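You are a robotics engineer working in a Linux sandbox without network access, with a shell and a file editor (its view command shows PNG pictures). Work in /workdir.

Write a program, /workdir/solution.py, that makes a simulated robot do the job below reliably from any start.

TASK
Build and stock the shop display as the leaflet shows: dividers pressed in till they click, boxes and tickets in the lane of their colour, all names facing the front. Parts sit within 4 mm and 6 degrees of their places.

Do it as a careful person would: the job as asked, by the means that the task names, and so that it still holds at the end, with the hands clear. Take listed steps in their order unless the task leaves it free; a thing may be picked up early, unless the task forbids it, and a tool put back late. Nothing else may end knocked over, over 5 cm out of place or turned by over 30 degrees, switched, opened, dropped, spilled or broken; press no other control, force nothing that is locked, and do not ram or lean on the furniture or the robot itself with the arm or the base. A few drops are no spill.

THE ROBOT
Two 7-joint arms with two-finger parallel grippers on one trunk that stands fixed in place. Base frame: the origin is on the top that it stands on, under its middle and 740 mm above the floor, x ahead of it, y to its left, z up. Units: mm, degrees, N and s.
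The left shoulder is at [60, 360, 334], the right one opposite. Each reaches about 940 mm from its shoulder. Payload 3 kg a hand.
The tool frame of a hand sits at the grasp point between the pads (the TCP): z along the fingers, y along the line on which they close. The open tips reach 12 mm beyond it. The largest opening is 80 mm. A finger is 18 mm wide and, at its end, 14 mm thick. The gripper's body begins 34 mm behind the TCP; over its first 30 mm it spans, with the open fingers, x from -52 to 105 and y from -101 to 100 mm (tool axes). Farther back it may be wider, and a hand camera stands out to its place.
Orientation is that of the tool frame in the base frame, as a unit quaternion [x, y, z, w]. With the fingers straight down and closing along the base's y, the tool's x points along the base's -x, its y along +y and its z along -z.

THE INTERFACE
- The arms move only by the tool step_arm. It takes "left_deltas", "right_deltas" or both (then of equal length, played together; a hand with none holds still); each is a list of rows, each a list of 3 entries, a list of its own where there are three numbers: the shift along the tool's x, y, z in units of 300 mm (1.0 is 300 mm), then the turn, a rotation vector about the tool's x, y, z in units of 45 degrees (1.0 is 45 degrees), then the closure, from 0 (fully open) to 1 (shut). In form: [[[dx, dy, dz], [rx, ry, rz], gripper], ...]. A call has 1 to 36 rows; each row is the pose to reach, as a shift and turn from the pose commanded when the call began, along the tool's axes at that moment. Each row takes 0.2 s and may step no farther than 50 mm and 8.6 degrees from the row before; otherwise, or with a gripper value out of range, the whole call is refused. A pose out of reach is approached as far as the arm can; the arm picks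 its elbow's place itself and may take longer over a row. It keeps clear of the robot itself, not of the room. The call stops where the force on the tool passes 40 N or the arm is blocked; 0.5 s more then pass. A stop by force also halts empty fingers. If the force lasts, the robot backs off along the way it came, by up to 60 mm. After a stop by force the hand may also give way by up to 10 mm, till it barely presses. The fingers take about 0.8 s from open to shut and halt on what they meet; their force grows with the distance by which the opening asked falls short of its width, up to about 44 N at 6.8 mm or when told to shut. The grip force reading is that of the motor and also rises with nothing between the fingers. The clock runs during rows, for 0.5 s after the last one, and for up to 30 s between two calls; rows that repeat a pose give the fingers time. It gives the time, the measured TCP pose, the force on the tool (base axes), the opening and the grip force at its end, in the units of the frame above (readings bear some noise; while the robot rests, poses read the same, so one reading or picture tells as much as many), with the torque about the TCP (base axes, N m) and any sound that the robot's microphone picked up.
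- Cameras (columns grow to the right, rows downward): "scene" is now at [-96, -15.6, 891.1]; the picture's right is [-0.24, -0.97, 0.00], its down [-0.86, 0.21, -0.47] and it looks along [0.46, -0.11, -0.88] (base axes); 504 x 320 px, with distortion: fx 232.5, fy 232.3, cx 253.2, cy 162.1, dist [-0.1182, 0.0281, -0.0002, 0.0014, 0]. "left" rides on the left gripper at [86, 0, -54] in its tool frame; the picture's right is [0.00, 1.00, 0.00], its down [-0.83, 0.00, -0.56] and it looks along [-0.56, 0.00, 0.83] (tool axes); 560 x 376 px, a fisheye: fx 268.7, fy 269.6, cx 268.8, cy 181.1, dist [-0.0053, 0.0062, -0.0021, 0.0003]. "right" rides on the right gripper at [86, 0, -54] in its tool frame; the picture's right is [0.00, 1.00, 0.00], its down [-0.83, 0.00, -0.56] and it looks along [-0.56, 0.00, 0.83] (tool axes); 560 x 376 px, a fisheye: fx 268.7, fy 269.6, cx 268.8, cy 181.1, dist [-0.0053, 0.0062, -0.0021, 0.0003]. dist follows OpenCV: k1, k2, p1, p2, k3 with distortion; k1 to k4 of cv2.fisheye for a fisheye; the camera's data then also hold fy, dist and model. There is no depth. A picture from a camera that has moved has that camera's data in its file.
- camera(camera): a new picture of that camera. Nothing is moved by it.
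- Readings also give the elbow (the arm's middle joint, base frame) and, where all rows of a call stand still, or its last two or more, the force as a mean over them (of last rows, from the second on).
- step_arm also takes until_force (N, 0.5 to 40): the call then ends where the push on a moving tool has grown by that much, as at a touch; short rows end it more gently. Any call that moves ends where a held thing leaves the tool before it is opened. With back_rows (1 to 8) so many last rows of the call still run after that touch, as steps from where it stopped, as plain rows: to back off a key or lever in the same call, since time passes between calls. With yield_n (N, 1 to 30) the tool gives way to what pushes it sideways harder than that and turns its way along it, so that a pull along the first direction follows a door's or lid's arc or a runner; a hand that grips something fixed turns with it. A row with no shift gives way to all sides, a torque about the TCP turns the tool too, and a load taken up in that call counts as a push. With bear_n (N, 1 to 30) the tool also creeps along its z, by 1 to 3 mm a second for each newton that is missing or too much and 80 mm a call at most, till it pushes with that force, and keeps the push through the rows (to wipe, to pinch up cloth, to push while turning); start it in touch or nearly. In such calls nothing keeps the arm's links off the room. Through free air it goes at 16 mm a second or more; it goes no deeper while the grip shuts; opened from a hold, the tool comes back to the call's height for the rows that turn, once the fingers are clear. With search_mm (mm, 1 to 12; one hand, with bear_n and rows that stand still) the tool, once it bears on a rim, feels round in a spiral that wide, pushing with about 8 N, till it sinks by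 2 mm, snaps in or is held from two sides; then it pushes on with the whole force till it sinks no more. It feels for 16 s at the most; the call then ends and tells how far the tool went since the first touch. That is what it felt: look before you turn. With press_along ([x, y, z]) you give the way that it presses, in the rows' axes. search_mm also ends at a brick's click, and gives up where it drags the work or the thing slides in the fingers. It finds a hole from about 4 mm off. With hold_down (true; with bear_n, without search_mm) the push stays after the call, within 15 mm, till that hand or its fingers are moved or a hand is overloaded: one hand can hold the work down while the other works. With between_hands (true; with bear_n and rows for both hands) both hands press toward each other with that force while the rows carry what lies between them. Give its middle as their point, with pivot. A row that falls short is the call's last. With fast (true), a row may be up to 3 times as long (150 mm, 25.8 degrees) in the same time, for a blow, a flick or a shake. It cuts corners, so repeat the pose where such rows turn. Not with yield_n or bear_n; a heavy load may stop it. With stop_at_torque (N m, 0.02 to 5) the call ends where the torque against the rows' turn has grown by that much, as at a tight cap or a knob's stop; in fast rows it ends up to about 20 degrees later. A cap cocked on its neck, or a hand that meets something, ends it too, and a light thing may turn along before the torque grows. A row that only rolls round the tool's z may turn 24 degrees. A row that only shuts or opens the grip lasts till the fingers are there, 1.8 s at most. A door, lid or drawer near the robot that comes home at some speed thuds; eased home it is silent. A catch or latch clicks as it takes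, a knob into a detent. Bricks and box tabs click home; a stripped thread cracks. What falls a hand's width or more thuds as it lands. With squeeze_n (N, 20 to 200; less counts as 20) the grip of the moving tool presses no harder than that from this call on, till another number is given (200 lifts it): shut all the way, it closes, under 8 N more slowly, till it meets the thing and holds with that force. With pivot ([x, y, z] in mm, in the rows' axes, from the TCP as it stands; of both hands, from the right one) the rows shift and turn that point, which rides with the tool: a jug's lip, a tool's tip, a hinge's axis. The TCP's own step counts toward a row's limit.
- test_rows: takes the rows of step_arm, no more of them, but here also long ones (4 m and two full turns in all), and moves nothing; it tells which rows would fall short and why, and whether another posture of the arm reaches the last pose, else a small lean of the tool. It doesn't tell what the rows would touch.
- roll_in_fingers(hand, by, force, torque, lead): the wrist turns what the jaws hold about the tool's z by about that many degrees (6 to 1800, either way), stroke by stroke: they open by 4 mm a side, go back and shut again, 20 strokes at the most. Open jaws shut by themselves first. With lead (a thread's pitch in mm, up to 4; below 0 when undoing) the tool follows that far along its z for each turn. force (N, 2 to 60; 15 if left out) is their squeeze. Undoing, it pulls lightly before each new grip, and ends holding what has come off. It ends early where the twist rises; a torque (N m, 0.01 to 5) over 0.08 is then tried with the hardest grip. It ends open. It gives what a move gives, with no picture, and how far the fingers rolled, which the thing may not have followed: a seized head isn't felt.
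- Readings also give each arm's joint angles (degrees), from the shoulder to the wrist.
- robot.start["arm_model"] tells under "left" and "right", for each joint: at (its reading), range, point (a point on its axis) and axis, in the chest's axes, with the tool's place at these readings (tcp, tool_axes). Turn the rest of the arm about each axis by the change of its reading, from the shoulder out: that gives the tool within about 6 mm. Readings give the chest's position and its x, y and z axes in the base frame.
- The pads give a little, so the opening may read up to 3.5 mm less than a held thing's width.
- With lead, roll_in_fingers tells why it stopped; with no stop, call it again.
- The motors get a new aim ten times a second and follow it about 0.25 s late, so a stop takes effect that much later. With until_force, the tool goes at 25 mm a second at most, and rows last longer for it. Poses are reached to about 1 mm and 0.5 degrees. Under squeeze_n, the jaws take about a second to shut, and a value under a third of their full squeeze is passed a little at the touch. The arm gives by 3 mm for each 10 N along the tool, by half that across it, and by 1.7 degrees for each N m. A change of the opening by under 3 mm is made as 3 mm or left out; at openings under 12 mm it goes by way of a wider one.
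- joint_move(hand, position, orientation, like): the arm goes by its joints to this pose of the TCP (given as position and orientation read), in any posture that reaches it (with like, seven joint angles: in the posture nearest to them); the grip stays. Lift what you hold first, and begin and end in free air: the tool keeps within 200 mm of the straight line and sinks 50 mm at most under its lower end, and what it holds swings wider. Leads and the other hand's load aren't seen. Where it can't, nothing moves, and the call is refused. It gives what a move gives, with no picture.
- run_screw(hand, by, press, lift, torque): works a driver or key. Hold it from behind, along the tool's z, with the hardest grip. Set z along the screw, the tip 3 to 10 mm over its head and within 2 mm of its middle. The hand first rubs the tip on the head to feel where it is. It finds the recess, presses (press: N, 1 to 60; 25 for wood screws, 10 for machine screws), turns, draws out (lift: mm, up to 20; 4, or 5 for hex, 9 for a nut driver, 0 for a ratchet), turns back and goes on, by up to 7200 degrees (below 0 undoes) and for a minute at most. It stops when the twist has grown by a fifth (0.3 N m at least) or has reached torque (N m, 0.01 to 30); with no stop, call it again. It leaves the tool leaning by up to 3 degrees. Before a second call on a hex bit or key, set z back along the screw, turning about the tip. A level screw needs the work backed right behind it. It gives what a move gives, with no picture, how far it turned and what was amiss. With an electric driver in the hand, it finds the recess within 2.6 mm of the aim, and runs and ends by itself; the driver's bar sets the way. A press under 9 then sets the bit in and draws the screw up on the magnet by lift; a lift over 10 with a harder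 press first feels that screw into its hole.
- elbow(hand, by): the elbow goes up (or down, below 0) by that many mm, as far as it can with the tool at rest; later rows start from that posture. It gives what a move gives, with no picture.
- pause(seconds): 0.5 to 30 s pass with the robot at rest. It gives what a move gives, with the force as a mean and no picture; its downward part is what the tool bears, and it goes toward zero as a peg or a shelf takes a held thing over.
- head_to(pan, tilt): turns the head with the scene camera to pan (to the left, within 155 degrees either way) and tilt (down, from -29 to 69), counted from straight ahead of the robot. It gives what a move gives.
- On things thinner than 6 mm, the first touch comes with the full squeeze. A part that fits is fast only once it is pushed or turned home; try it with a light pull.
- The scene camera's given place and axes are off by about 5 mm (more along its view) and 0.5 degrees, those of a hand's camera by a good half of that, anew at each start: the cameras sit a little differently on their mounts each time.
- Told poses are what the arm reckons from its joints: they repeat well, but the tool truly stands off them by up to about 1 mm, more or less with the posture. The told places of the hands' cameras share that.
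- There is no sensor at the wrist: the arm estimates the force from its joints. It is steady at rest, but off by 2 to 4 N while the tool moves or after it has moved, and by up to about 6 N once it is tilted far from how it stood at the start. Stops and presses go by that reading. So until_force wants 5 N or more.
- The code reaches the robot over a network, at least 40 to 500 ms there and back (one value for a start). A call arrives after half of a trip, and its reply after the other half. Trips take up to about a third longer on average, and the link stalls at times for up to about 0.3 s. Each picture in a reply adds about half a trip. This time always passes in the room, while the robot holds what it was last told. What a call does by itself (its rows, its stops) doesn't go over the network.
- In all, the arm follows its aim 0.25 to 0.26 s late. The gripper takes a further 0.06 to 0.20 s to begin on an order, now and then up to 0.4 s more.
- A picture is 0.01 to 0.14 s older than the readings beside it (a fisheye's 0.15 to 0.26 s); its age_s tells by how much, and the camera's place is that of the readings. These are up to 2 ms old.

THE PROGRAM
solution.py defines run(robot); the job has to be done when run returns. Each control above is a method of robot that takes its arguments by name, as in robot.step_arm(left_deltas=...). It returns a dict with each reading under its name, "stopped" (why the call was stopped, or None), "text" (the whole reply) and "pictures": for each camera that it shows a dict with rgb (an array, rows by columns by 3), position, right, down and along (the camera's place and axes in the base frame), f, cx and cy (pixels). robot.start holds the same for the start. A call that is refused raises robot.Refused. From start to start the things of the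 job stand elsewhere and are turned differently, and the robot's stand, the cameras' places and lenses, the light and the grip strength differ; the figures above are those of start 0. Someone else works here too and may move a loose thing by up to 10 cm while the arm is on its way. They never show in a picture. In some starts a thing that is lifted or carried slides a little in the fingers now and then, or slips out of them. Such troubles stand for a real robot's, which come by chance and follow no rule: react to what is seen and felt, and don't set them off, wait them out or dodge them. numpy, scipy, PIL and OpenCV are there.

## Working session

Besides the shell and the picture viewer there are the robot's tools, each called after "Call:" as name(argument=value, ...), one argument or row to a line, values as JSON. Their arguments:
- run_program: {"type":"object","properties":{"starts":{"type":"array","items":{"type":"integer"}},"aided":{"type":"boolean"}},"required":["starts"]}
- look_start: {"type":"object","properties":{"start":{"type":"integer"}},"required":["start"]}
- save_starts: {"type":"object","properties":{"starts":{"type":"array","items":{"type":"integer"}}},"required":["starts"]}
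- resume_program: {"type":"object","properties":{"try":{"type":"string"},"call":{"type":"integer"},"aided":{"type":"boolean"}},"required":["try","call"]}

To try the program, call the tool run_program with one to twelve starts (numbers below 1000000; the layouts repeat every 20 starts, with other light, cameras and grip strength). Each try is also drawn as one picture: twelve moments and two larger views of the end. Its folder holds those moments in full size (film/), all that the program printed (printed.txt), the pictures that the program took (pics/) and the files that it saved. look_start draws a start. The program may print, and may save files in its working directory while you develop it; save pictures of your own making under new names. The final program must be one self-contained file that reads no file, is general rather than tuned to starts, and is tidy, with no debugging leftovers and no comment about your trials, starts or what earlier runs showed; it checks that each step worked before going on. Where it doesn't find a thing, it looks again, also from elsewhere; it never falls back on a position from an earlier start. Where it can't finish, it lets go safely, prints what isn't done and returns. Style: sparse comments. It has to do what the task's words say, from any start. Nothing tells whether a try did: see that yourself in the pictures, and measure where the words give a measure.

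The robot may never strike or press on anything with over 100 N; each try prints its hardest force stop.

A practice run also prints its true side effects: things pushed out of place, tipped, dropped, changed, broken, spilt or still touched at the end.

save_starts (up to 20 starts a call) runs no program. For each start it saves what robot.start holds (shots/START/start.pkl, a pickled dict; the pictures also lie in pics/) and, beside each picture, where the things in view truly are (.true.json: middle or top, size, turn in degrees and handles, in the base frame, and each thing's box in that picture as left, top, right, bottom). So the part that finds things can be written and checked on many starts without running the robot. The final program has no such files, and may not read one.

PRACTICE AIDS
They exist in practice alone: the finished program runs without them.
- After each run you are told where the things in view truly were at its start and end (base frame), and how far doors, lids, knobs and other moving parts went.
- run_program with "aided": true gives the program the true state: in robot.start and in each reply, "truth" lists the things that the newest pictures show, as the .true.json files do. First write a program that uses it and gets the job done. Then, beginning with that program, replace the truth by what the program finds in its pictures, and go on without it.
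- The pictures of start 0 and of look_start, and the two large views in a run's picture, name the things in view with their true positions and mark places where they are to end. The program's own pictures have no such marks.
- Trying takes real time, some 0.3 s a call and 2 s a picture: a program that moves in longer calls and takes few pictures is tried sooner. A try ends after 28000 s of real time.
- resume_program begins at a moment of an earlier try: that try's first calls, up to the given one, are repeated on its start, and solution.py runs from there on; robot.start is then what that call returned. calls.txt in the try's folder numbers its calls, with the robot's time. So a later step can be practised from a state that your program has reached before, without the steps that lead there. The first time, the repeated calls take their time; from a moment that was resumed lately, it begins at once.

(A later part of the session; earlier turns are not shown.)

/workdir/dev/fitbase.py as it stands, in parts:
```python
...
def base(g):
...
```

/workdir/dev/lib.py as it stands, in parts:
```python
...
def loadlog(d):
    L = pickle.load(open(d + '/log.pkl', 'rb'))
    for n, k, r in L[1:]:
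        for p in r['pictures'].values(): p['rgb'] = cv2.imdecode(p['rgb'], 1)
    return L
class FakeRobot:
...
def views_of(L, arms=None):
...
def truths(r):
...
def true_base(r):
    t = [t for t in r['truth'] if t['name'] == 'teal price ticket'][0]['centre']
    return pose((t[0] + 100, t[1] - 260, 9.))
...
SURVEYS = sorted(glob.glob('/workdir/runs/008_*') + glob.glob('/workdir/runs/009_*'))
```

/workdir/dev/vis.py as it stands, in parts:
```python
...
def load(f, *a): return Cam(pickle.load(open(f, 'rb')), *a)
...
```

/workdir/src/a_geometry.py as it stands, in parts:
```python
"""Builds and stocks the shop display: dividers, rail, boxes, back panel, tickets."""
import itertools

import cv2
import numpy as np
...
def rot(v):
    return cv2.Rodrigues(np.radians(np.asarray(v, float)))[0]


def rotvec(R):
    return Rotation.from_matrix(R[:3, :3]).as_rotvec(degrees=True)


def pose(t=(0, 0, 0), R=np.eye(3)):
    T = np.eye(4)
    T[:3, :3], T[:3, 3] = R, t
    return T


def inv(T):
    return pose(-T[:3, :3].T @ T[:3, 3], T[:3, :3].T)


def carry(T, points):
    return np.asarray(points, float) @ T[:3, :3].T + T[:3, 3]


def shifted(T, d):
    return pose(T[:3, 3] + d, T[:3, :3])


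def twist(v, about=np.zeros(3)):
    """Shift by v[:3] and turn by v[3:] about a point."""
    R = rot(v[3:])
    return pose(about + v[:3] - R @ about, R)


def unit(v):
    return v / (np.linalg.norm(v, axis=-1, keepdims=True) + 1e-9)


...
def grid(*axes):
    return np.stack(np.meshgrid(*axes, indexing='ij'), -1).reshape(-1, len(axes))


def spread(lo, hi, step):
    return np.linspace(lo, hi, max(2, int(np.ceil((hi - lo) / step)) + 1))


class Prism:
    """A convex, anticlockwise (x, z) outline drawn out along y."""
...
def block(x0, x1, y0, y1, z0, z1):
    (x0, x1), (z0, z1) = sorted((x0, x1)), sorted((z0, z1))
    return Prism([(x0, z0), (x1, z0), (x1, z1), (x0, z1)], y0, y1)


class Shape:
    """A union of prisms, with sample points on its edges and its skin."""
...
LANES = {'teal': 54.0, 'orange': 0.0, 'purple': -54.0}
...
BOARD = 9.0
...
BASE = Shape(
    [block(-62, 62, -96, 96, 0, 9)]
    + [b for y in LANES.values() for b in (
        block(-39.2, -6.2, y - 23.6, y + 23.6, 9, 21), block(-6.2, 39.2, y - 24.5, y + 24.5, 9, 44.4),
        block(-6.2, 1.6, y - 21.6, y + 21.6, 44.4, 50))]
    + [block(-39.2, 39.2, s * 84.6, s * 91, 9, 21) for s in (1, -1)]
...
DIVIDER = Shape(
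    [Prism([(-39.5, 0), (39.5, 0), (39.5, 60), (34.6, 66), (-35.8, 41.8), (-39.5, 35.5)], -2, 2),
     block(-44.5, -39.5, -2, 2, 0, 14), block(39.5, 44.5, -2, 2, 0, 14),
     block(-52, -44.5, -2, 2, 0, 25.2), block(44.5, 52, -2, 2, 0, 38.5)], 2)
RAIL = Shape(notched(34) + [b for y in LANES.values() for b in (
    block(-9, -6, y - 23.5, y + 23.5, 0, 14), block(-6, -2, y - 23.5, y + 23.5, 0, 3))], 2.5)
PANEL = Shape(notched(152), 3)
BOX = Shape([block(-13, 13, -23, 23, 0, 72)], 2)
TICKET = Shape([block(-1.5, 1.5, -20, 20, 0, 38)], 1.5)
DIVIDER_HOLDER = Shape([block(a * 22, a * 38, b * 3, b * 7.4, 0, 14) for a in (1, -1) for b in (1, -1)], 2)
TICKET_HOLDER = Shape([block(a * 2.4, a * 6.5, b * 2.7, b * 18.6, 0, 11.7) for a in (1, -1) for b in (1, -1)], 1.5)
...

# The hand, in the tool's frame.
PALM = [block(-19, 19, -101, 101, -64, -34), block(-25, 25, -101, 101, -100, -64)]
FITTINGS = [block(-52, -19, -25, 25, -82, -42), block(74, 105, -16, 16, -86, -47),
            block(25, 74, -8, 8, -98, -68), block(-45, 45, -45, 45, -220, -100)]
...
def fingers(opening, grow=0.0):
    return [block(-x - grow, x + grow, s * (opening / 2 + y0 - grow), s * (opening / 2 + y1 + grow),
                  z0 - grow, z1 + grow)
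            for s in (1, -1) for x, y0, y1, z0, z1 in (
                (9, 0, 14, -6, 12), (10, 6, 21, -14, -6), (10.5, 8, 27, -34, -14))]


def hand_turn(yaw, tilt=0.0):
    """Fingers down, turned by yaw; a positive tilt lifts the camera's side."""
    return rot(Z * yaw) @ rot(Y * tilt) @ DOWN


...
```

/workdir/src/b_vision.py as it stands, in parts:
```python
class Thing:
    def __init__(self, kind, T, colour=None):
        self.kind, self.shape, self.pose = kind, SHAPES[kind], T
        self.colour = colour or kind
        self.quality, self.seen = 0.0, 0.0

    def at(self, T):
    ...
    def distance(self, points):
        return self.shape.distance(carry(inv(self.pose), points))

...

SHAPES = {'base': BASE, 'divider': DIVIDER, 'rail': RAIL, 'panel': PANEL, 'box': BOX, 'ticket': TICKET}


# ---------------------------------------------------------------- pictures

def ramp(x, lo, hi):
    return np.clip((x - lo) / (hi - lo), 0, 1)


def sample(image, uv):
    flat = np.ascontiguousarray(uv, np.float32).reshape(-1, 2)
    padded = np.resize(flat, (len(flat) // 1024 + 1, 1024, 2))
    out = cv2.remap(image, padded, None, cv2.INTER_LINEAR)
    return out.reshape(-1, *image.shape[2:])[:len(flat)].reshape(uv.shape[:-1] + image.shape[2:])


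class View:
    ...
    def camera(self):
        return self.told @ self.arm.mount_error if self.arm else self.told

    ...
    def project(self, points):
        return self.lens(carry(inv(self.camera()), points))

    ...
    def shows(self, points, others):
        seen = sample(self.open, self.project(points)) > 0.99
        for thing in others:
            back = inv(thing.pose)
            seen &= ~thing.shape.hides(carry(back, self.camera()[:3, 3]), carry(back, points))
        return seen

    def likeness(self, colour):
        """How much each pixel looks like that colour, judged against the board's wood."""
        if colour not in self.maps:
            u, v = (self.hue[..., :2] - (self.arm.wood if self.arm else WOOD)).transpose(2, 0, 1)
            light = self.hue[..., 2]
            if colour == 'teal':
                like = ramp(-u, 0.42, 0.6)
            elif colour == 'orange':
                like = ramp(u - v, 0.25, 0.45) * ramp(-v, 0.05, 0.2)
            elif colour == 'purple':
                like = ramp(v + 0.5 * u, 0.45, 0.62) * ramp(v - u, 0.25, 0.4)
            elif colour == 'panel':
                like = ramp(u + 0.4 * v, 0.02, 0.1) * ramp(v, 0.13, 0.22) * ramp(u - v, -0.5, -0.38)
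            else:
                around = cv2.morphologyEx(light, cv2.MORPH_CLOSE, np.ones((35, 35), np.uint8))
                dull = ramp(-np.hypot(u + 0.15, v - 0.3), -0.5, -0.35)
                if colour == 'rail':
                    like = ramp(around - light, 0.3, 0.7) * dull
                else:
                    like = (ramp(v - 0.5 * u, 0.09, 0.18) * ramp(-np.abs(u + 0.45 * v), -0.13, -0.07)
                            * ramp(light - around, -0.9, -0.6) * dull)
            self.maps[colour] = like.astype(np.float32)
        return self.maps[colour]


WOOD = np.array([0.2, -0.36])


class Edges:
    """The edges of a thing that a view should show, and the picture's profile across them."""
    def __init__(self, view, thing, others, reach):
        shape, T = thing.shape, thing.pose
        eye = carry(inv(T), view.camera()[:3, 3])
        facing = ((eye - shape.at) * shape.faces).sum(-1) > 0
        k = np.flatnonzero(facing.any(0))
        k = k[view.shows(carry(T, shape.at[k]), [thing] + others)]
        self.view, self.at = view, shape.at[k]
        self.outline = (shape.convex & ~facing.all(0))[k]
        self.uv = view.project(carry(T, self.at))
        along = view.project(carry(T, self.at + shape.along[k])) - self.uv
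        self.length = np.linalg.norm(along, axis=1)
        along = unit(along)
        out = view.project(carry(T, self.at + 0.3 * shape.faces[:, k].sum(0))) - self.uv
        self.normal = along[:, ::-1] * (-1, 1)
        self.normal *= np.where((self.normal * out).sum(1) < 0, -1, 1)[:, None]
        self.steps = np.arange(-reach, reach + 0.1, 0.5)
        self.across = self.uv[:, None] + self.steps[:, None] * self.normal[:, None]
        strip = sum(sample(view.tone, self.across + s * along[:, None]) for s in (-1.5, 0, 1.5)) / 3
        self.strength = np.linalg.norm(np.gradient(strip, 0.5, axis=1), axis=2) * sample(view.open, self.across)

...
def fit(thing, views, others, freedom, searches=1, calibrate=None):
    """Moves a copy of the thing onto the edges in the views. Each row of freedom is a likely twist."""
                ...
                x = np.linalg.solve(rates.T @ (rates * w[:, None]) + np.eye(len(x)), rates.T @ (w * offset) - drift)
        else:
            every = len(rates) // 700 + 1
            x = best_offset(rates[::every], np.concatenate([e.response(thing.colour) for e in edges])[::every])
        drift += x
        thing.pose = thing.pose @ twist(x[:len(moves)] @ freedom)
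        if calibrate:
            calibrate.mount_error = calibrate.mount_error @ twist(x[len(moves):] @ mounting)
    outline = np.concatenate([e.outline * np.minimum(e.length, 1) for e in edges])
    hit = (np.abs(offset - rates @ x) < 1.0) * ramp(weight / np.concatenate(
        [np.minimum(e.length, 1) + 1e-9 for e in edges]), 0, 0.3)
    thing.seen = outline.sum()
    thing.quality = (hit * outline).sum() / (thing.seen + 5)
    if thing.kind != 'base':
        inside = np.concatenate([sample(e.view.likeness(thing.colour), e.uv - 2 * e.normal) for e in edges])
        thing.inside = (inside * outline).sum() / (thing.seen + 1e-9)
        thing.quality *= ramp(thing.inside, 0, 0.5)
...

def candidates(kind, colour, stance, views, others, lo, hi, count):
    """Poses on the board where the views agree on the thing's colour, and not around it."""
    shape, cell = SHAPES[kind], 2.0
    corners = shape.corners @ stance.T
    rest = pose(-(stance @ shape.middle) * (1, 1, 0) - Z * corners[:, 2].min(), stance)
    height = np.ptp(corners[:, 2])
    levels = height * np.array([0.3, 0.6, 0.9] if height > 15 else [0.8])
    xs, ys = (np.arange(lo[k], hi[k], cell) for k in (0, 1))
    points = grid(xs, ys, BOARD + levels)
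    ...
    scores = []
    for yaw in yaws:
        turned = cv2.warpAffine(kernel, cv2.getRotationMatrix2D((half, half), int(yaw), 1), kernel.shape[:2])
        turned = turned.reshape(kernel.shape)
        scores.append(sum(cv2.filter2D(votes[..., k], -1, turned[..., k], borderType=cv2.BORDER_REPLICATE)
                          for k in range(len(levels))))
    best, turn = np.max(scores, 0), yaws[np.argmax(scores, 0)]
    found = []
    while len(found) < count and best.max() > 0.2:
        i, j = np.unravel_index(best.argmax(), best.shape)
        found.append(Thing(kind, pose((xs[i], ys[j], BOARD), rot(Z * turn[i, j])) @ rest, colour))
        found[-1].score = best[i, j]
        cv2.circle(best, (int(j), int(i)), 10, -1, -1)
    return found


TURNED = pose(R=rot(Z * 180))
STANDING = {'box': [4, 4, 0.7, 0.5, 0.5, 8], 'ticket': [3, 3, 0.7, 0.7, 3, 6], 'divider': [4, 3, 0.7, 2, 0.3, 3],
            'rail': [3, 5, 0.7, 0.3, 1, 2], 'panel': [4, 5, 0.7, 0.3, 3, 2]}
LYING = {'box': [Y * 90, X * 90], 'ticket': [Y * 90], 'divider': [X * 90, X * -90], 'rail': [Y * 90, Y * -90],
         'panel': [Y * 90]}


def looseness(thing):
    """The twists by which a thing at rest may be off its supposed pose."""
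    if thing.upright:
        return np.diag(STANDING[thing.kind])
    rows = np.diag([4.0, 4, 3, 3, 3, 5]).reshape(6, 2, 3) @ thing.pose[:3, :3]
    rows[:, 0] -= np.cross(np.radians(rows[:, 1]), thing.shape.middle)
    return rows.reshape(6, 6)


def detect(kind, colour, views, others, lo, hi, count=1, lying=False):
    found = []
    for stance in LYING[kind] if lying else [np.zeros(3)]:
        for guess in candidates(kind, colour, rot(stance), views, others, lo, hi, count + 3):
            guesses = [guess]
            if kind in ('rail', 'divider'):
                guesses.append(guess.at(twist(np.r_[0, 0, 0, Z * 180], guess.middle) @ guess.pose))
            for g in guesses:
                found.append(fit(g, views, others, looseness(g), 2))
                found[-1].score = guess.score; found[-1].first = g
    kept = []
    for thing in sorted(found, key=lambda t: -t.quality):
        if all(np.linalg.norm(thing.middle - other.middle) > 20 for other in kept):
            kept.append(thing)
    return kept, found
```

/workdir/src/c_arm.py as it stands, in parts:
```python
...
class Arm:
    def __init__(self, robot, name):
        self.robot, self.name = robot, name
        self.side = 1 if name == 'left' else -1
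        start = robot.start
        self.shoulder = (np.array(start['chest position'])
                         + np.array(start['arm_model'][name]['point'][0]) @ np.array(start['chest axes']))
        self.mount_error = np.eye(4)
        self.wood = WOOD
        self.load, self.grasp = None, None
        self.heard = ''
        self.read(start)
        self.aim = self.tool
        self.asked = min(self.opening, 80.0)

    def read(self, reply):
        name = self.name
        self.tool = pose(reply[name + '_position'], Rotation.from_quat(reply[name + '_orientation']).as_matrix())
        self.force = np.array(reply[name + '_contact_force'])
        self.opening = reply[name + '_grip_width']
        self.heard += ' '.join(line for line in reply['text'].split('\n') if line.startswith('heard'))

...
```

```bash
cd /workdir
python - <<'E'
s=open('src/a_geometry.py').read()
a=s.index("DIVIDER_HOLDER =");b=s.index("# The hand, in")
s=s[:a]+'''SHAPES = {
    'base': BASE, 'divider': DIVIDER, 'rail': RAIL, 'panel': PANEL, 'box': BOX, 'ticket': TICKET,
    'divider holder': Shape([block(a * 22, a * 38, b * 3, b * 7.4, 0, 14) for a in (1, -1) for b in (1, -1)], 2),
    'ticket holder': Shape([block(a * 2.4, a * 6.5, -18.6, 18.6, 0, 11.7) for a in (1, -1)], 1.5),
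    'panel holder': Shape([block(a * 3, a * 8, b * 46, b * 64, 0, 14) for a in (1, -1) for b in (1, -1)], 2),
    # The shop's furniture, seen from the base.
    'furniture': Shape([Prism([(155, -9), (400, -9), (400, 265), (355, 265)], 40, 600),
                        block(235, 400, -640, -60, -9, 160), block(-400, 600, -700, -640, -9, 900)], 20),
    'column': Shape([Prism(113 * np.c_[np.cos(np.arange(16) * np.pi / 8), np.sin(np.arange(16) * np.pi / 8)],
                           0, 480)], 40),
    'pole': Shape([block(-60, 65, -60, 60, 0, 900)], 20)}

'''+s[b:]
s=s.replace("import itertools\n\n","from functools import lru_cache\n\n")
s=s.replace('''def hand_turn(''','''@lru_cache(None)
def hand(opening):
    return Shape(PALM + FITTINGS + fingers(opening), 6)


def hand_turn(''')
s=s.replace('''def twist(v''','''def at_height(T, z):
    return shifted(T, Z * (z - T[2, 3]))


def twist(v''')
open('src/a_geometry.py','w').write(s)

s=open('src/b_vision.py').read()
s=s.replace('''SHAPES = {'base': BASE, 'divider': DIVIDER, 'rail': RAIL, 'panel': PANEL, 'box': BOX, 'ticket': TICKET}


''','')
s=s.replace('''        self.quality, self.seen = 0.0, 0.0
''','''        self.quality = self.seen = self.evidence = self.inside = 0.0
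        self.placed = False
''')
s=s.replace('''            if colour == 'teal':''','''            if colour == 'wood':
                like = ramp(-np.hypot(u, v), -0.16, -0.1)
            elif colour == 'header':
                like = ramp(u, 0.3, 0.6) * ramp(v, 0.1, 0.25)
            elif colour == 'teal':''')
s=s.replace("(self.hue[..., :2] - (self.arm.wood if self.arm else WOOD))","(self.hue[..., :2] - self.wood())")
s=s.replace('''    def likeness(self''','''    def wood(self):
        if self.arm and self.arm.wood is not None:
            return self.arm.wood
        return np.median(self.hue[self.open > 0, :2], 0) + (0.18, -0.3)

    def likeness(self''')
s=s.replace('''WOOD = np.array([0.2, -0.36])


''','')
s=s.replace('''        k = np.flatnonzero(facing.any(0))
''','''        clipped = thing.kind == 'ticket' and thing.upright and T[2, 3] < BOARD + 3
        k = np.flatnonzero(facing.any(0) & (shape.at[:, 2] > (13 if clipped else -1)))
''')
a=s.index("    outline = np.concatenate([e.outline * np.min"); b=s.index("def candidates")
s=s[:a]+'''    length = np.concatenate([np.minimum(e.length, 1) for e in edges])
    outline = length * np.concatenate([e.outline for e in edges])
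    hit = (np.abs(offset - rates @ x) < 1.0) * ramp(weight / (length + 1e-9), 0, 0.3)
    thing.seen = outline.sum()
    thing.quality = hit @ outline / (thing.seen + 5)
    thing.evidence = (hit - 0.4) @ length
    if thing.kind != 'base':
        inside = np.concatenate([sample(e.view.likeness(thing.colour), e.uv - 2 * e.normal) for e in edges])
        thing.inside = inside @ outline / (thing.seen + 1e-9)
        thing.quality *= ramp(thing.inside, 0, 0.45)
    return thing


'''+s[b:]
s=s.replace("        found[-1].score = best[i, j]\n","").replace("best.max() > 0.2:","best.max() > 0.28:")
a=s.index("TURNED = pose")
s=s[:a]+'''STANDING = {'box': [4, 4, 0.7, 0.5, 0.5, 8], 'ticket': [3, 3, 0.7, 0.7, 3, 6], 'divider': [4, 3, 0.7, 2, 0.3, 3],
            'rail': [3, 5, 0.7, 0.3, 1, 2], 'panel': [4, 5, 0.7, 0.3, 3, 2]}
LYING = {'box': [Y * 90, X * 90], 'ticket': [Y * 90], 'divider': [X * 90, X * -90], 'rail': [Y * 90, Y * -90],
         'panel': [Y * 90]}
# Printed patches: face (front is -1), half width, bottom, top.
PATCHES = {'box': [(-1, 19.5, 24, 51), (1, 18.5, 5, 28)], 'ticket': [(-1, 16, 21.5, 35)],
           'panel': [(-1, 91, 112, 152)]}


def twists_about(point, axes, sizes):
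    """Shifts along and turns about three axes through a point."""
    rows = np.diag(np.asarray(sizes, float)).reshape(6, 2, 3) @ axes.T
    rows[:, 0] -= np.cross(np.radians(rows[:, 1]), point)
    return rows.reshape(6, 6)


def looseness(thing):
    """The twists by which a thing at rest may be off its supposed pose."""
    if thing.upright:
        return np.diag(STANDING[thing.kind])
    return twists_about(thing.shape.middle, thing.pose[:3, :3].T, [4, 4, 3, 3, 3, 5])


def read_print(thing, views, others):
    """Turns a symmetric thing the way its print shows; also tells how plain that is."""
    shape = thing.shape
    x, y, z = grid([-1, 1], spread(3 - shape.hi[1], shape.hi[1] - 3, 3), spread(2, shape.hi[2] - 2, 1.5)).T
    points = np.c_[x * shape.hi[0], y, z]
    inked = np.any([(x == f) & (np.abs(y) < w) & (z > z0) & (z < z1) for f, w, z0, z1 in PATCHES[thing.kind]], 0)
    poses = [thing.pose @ twist(np.r_[0, 0, 0, v], shape.middle) for v in (0 * Z, 180 * X, 180 * Z, 180 * Y)]
    scores = np.array([0.02 * T[2, 2] for T in poses])
    for view in views:
        ink = view.likeness('header') if thing.kind == 'panel' else 1 - view.likeness(thing.colour)
        for k, T in enumerate(poses):
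            at = carry(T, points)
            square = x * (unit(view.camera()[:3, 3] - at) @ T[:3, 0])
            weight = ramp(square, 0.15, 0.5) * view.shows(at, others) * (at[:, 2] > BOARD + 13 * thing.upright)
            scores[k] += (weight * inked) @ (2 * sample(ink, view.project(at)) - 1) / inked.sum()
    best = scores.argmax()
    thing.pose = poses[best]
    return scores[best] - scores[[2, 3] if best < 2 else [0, 1]].max()


def detect(kind, colour, views, others, lo, hi, count, lying=False):
    found = []
    for stance in LYING[kind] if lying else [np.zeros(3)]:
        for guess in candidates(kind, colour, rot(stance), views, others, lo, hi, count + 3):
            ways = [guess]
            if kind in ('rail', 'divider'):
                ways.append(guess.at(twist(np.r_[0, 0, 0, Z * 180], guess.middle) @ guess.pose))
            found.append(max((fit(g, views, others, looseness(g), 2) for g in ways), key=lambda t: t.evidence))
    kept = []
    for thing in sorted(found, key=lambda t: -t.quality):
        core = carry(thing.pose, (thing.shape.at + thing.shape.middle) / 2)
        if thing.quality > 0.5 and all((other.distance(core) < 0).mean() < 0.05 for other in others + kept):
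            kept.append(thing)
    return kept[:count]


def spot_base(view):
    """The base's rough pose, from its three coloured lanes."""
    places = grid(np.arange(150, 600, 4), np.arange(-350, 350, 4), [BOARD])
    best = (0.6, None)
    for yaw in range(-45, 46, 5):
        R = rot(Z * yaw)
        shares = []
        for colour, lane in LANES.items():
            tops = np.array([(x, lane + y, 21 if x < -6 else 44) for x in (-35, -20, 5, 20, 35) for y in (-18, 0, 18)])
            shares.append(sample(view.likeness(colour), view.project(places[:, None] + tops @ R.T)).mean(1))
        score = np.mean(shares, 0) * (np.min(shares, 0) > 0.4) - abs(yaw) / 1000
        if score.max() > best[0]:
            best = score.max(), pose(places[score > score.max() - 0.03].mean(0), R)
    return best[1]
'''
open('src/b_vision.py','w').write(s)
s=open('src/c_arm.py').read()
s=s.replace("self.wood = WOOD","self.wood = None")
open('src/c_arm.py','w').write(s)
E
cat > /tmp/sb.py <<'E'
__import__('sys').path.insert(0,'/workdir/dev')
from lib import *
for d in SURVEYS:
    L=loadlog(d); arms,V=views_of(L); B=true_base(L[0][2]); t0=time.time()
    T=spot_base(V['scene'][0]); print(d[-7:],(T[:3,3]-B[:3,3]).round(),rotvec(T)[2].round(),round(time.time()-t0,1),end=' | ')
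print()
for s in range(20):
    st=pickle.load(open(f'/workdir/shots/{s}/start.pkl','rb'))
    import json
    tr=json.load(open(glob.glob(f'/workdir/shots/{s}/**/*scene*.true.json',recursive=True)[0])); tr=tr if isinstance(tr,list) else tr['things']
    T=spot_base(View(st['pictures']['scene']))
    print(s,None if T is None else ((T[:3,3]-(303,-40,9))[:2].round(),rotvec(T)[2].round()),np.round(st['left_position']),np.round(st['right_position']),st['head pan, tilt'])
E
python /tmp/sb.py; cat > /tmp/det.py <<'E'
__import__('sys').path.insert(0,'/workdir/dev')
from lib import *
cals=pickle.load(open('/tmp/cals.pkl','rb'))
for d in SURVEYS:
    L=loadlog(d); arms={n: Arm(FakeRobot(L), n) for n in ('left', 'right')}
    for s,a in arms.items(): a.mount_error,a.wood,B=cals[d,s]
    arms,V=views_of(L,arms); th=truths(L[0][2]); known=[Thing('base',B)]; c=B[:3,3]
    line=d[-7:]+':'
    for kind,col,n in [('panel','panel',1),('divider','divider',4),('rail','rail',1)]+[('box',k,2) for k in LANES]+[('ticket',k,1) for k in LANES]:
        side='left' if kind in('box','ticket') else 'right'
        lo,hi=(c+(-150,60,0),c+(160,420,0)) if side=='left' else (c+(-150,-430,0),c+(200,60,0))
        kept=detect(kind,col,V[side][3:],known,lo,hi,n) or detect(kind,col,V[side][3:],known,lo,hi,n,True)
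        if len(kept)<n: line+=f' MISSING {kind} {col}'
        known+=kept
    for t in known[1:]:
        m=read_print(t,V['left' if t.kind!='panel' else 'right'][3:],[o for o in known if o is not t]) if t.kind in PATCHES else 0
        k,cc,S,T,tt=min([x for x in th if x[:2]==(t.kind,t.colour)],key=lambda x:np.linalg.norm(carry(x[3],x[2].middle)-t.middle))
        e=np.linalg.norm(t.middle-tt['centre']); a=np.linalg.norm(rotvec(t.pose@inv(T)))
        line+=' %s%.2f/%.1f'%(t.kind[0],t.quality,m)+(' BAD %.0f %.0f'%(e,a) if e>3 or a>6 else '')
    print(line)
E
python /tmp/det.py
```

```text
_start0 [-8.  5.  0.] 0.0 1.2 | _start2 [-6. 11.  0.] 0.0 1.0 | _start1 [9. 8. 0.] 0.0 1.0 | start11 [-9.  2.  0.] 0.0 1.0 | start16 [6. 3. 0.] 0.0 1.0 | _start3 [-7. -2.  0.] 0.0 1.0 | _start4 [11.  4.  0.] 0.0 1.0 | _start7 [0. 3. 0.] 0.0 1.0 | 
0 (array([-8.,  5.]), np.float64(0.0)) [487. 248. 263.] [ 600. -210.  303.] [-13.7, 62.1]
1 (array([ 9., 58.]), np.float64(0.0)) [545. 343. 338.] [ 569. -214.  334.] [5.7, 64.8]
2 (array([-6., 11.]), np.float64(0.0)) [563. 320. 332.] [ 593. -122.  355.] [-11.9, 62.8]
3 (array([ -7., -52.]), np.float64(0.0)) [484. 239. 283.] [ 492. -176.  311.] [-9.6, 63.0]
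4 (array([61., 56.]), np.float64(0.0)) [446. 278. 354.] [ 570. -179.  359.] [-6.3, 61.7]
5 (array([-4.,  3.]), np.float64(0.0)) [615. 280. 290.] [ 521. -181.  352.] [3.1, 65.6]
6 (array([ 45., -48.]), np.float64(0.0)) [500. 125. 366.] [ 440. -270.  342.] [-13.7, 61.3]
7 (array([  0., -97.]), np.float64(0.0)) [516. 116. 323.] [ 518. -452.  348.] [-8.3, 62.8]
8 (array([41., 54.]), np.float64(0.0)) [458. 322. 317.] [ 631. -175.  353.] [-3.2, 61.0]
9 (array([61., 46.]), np.float64(0.0)) [586. 359. 315.] [ 536. -115.  265.] [-6.3, 61.3]
10 (array([-3., 52.]), np.float64(0.0)) [556. 279. 289.] [ 473. -110.  260.] [8.9, 62.1]
11 (array([ 41., -98.]), np.float64(0.0)) [554.  83. 354.] [ 473. -302.  296.] [-6.3, 60.4]
12 (array([54., 53.]), np.float64(0.0)) [506. 280. 355.] [ 529. -176.  334.] [4.1, 60.3]
13 (array([ 49., -42.]), np.float64(0.0)) [569. 127. 348.] [ 532. -374.  274.] [-1.0, 63.1]
14 (array([ 55., -51.]), np.float64(0.0)) [554. 173. 282.] [ 487. -276.  270.] [-18.1, 61.0]
15 (array([ 49., -92.]), np.float64(0.0)) [629. 101. 332.] [ 520. -384.  298.] [-11.1, 61.1]
16 (array([56.,  3.]), np.float64(0.0)) [565. 299. 274.] [ 663. -209.  290.] [-19.0, 59.5]
17 (array([49., 48.]), np.float64(0.0)) [538. 357. 260.] [ 634. -173.  351.] [8.4, 62.5]
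18 (array([-9.,  3.]), np.float64(0.0)) [490. 170. 327.] [ 630. -283.  258.] [-6.1, 63.6]
19 (array([  9., -52.]), np.float64(0.0)) [513. 129. 362.] [ 424. -290.  277.] [-16.3, 62.7]
_start0: p0.90/0.4 d0.84/0.0 d0.83/0.0 d0.83/0.0 d0.79/0.0 r0.82/0.0 b0.87/0.9 b0.75/0.6 b0.93/0.4 b0.86/0.8 b0.93/1.0 b0.84/0.6 t0.57/0.4 t0.71/0.5 t0.55/0.8
_start2: p0.85/0.0 d0.85/0.0 d0.81/0.0 d0.79/0.0 d0.77/0.0 r0.59/0.0 BAD 19 179 b0.90/0.8 b0.76/0.4 b0.86/0.9 b0.85/0.4 b0.90/1.2 b0.90/1.0 t0.64/0.2 t0.71/0.1 BAD 3 1 t0.64/0.5
_start1: p0.79/0.4 d0.80/0.0 d0.77/0.0 d0.77/0.0 d0.73/0.0 r0.77/0.0 b0.90/1.0 b0.83/0.7 b0.91/0.4 b0.90/0.9 b0.96/1.0 b0.85/0.6 t0.69/0.3 t0.72/0.3 t0.71/0.5
start11: p0.84/0.3 d0.76/0.0 d0.75/0.0 d0.74/0.0 d0.72/0.0 r0.76/0.0 b0.88/0.9 b0.85/0.3 b0.89/0.9 b0.87/0.5 b0.91/0.8 b0.91/1.1 t0.62/0.3 t0.73/0.5 t0.69/0.5
start16: p0.89/0.4 d0.82/0.0 d0.79/0.0 d0.78/0.0 d0.75/0.0 r0.70/0.0 b0.90/1.2 b0.89/1.1 b0.86/0.9 b0.86/0.5 b0.93/0.4 b0.88/1.0 t0.68/0.3 t0.75/0.5 t0.71/0.5
_start3: p0.81/0.2 d0.79/0.0 d0.79/0.0 d0.70/0.0 d0.60/0.0 r0.68/0.0 b0.88/0.6 b0.83/0.9 b0.90/0.5 b0.77/0.9 b0.88/0.7 b0.84/0.4 t0.67/0.2 t0.71/0.5 t0.62/0.5
_start4: p0.82/0.6 d0.86/0.0 d0.86/0.0 d0.76/0.0 d0.75/0.0 r0.77/0.0 b0.88/0.5 b0.82/1.0 b0.80/0.8 b0.80/0.8 b0.91/0.4 b0.90/0.9 t0.65/0.2 t0.76/0.5 t0.58/0.5
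_start7: MISSING ticket purple p0.87/0.2 d0.83/0.0 d0.81/0.0 d0.80/0.0 d0.80/0.0 r0.86/0.0 b0.79/1.0 b0.67/0.5 b0.84/0.8 b0.78/0.5 b0.86/0.4 b0.86/0.9 t0.52/0.1 t0.53/0.4
```

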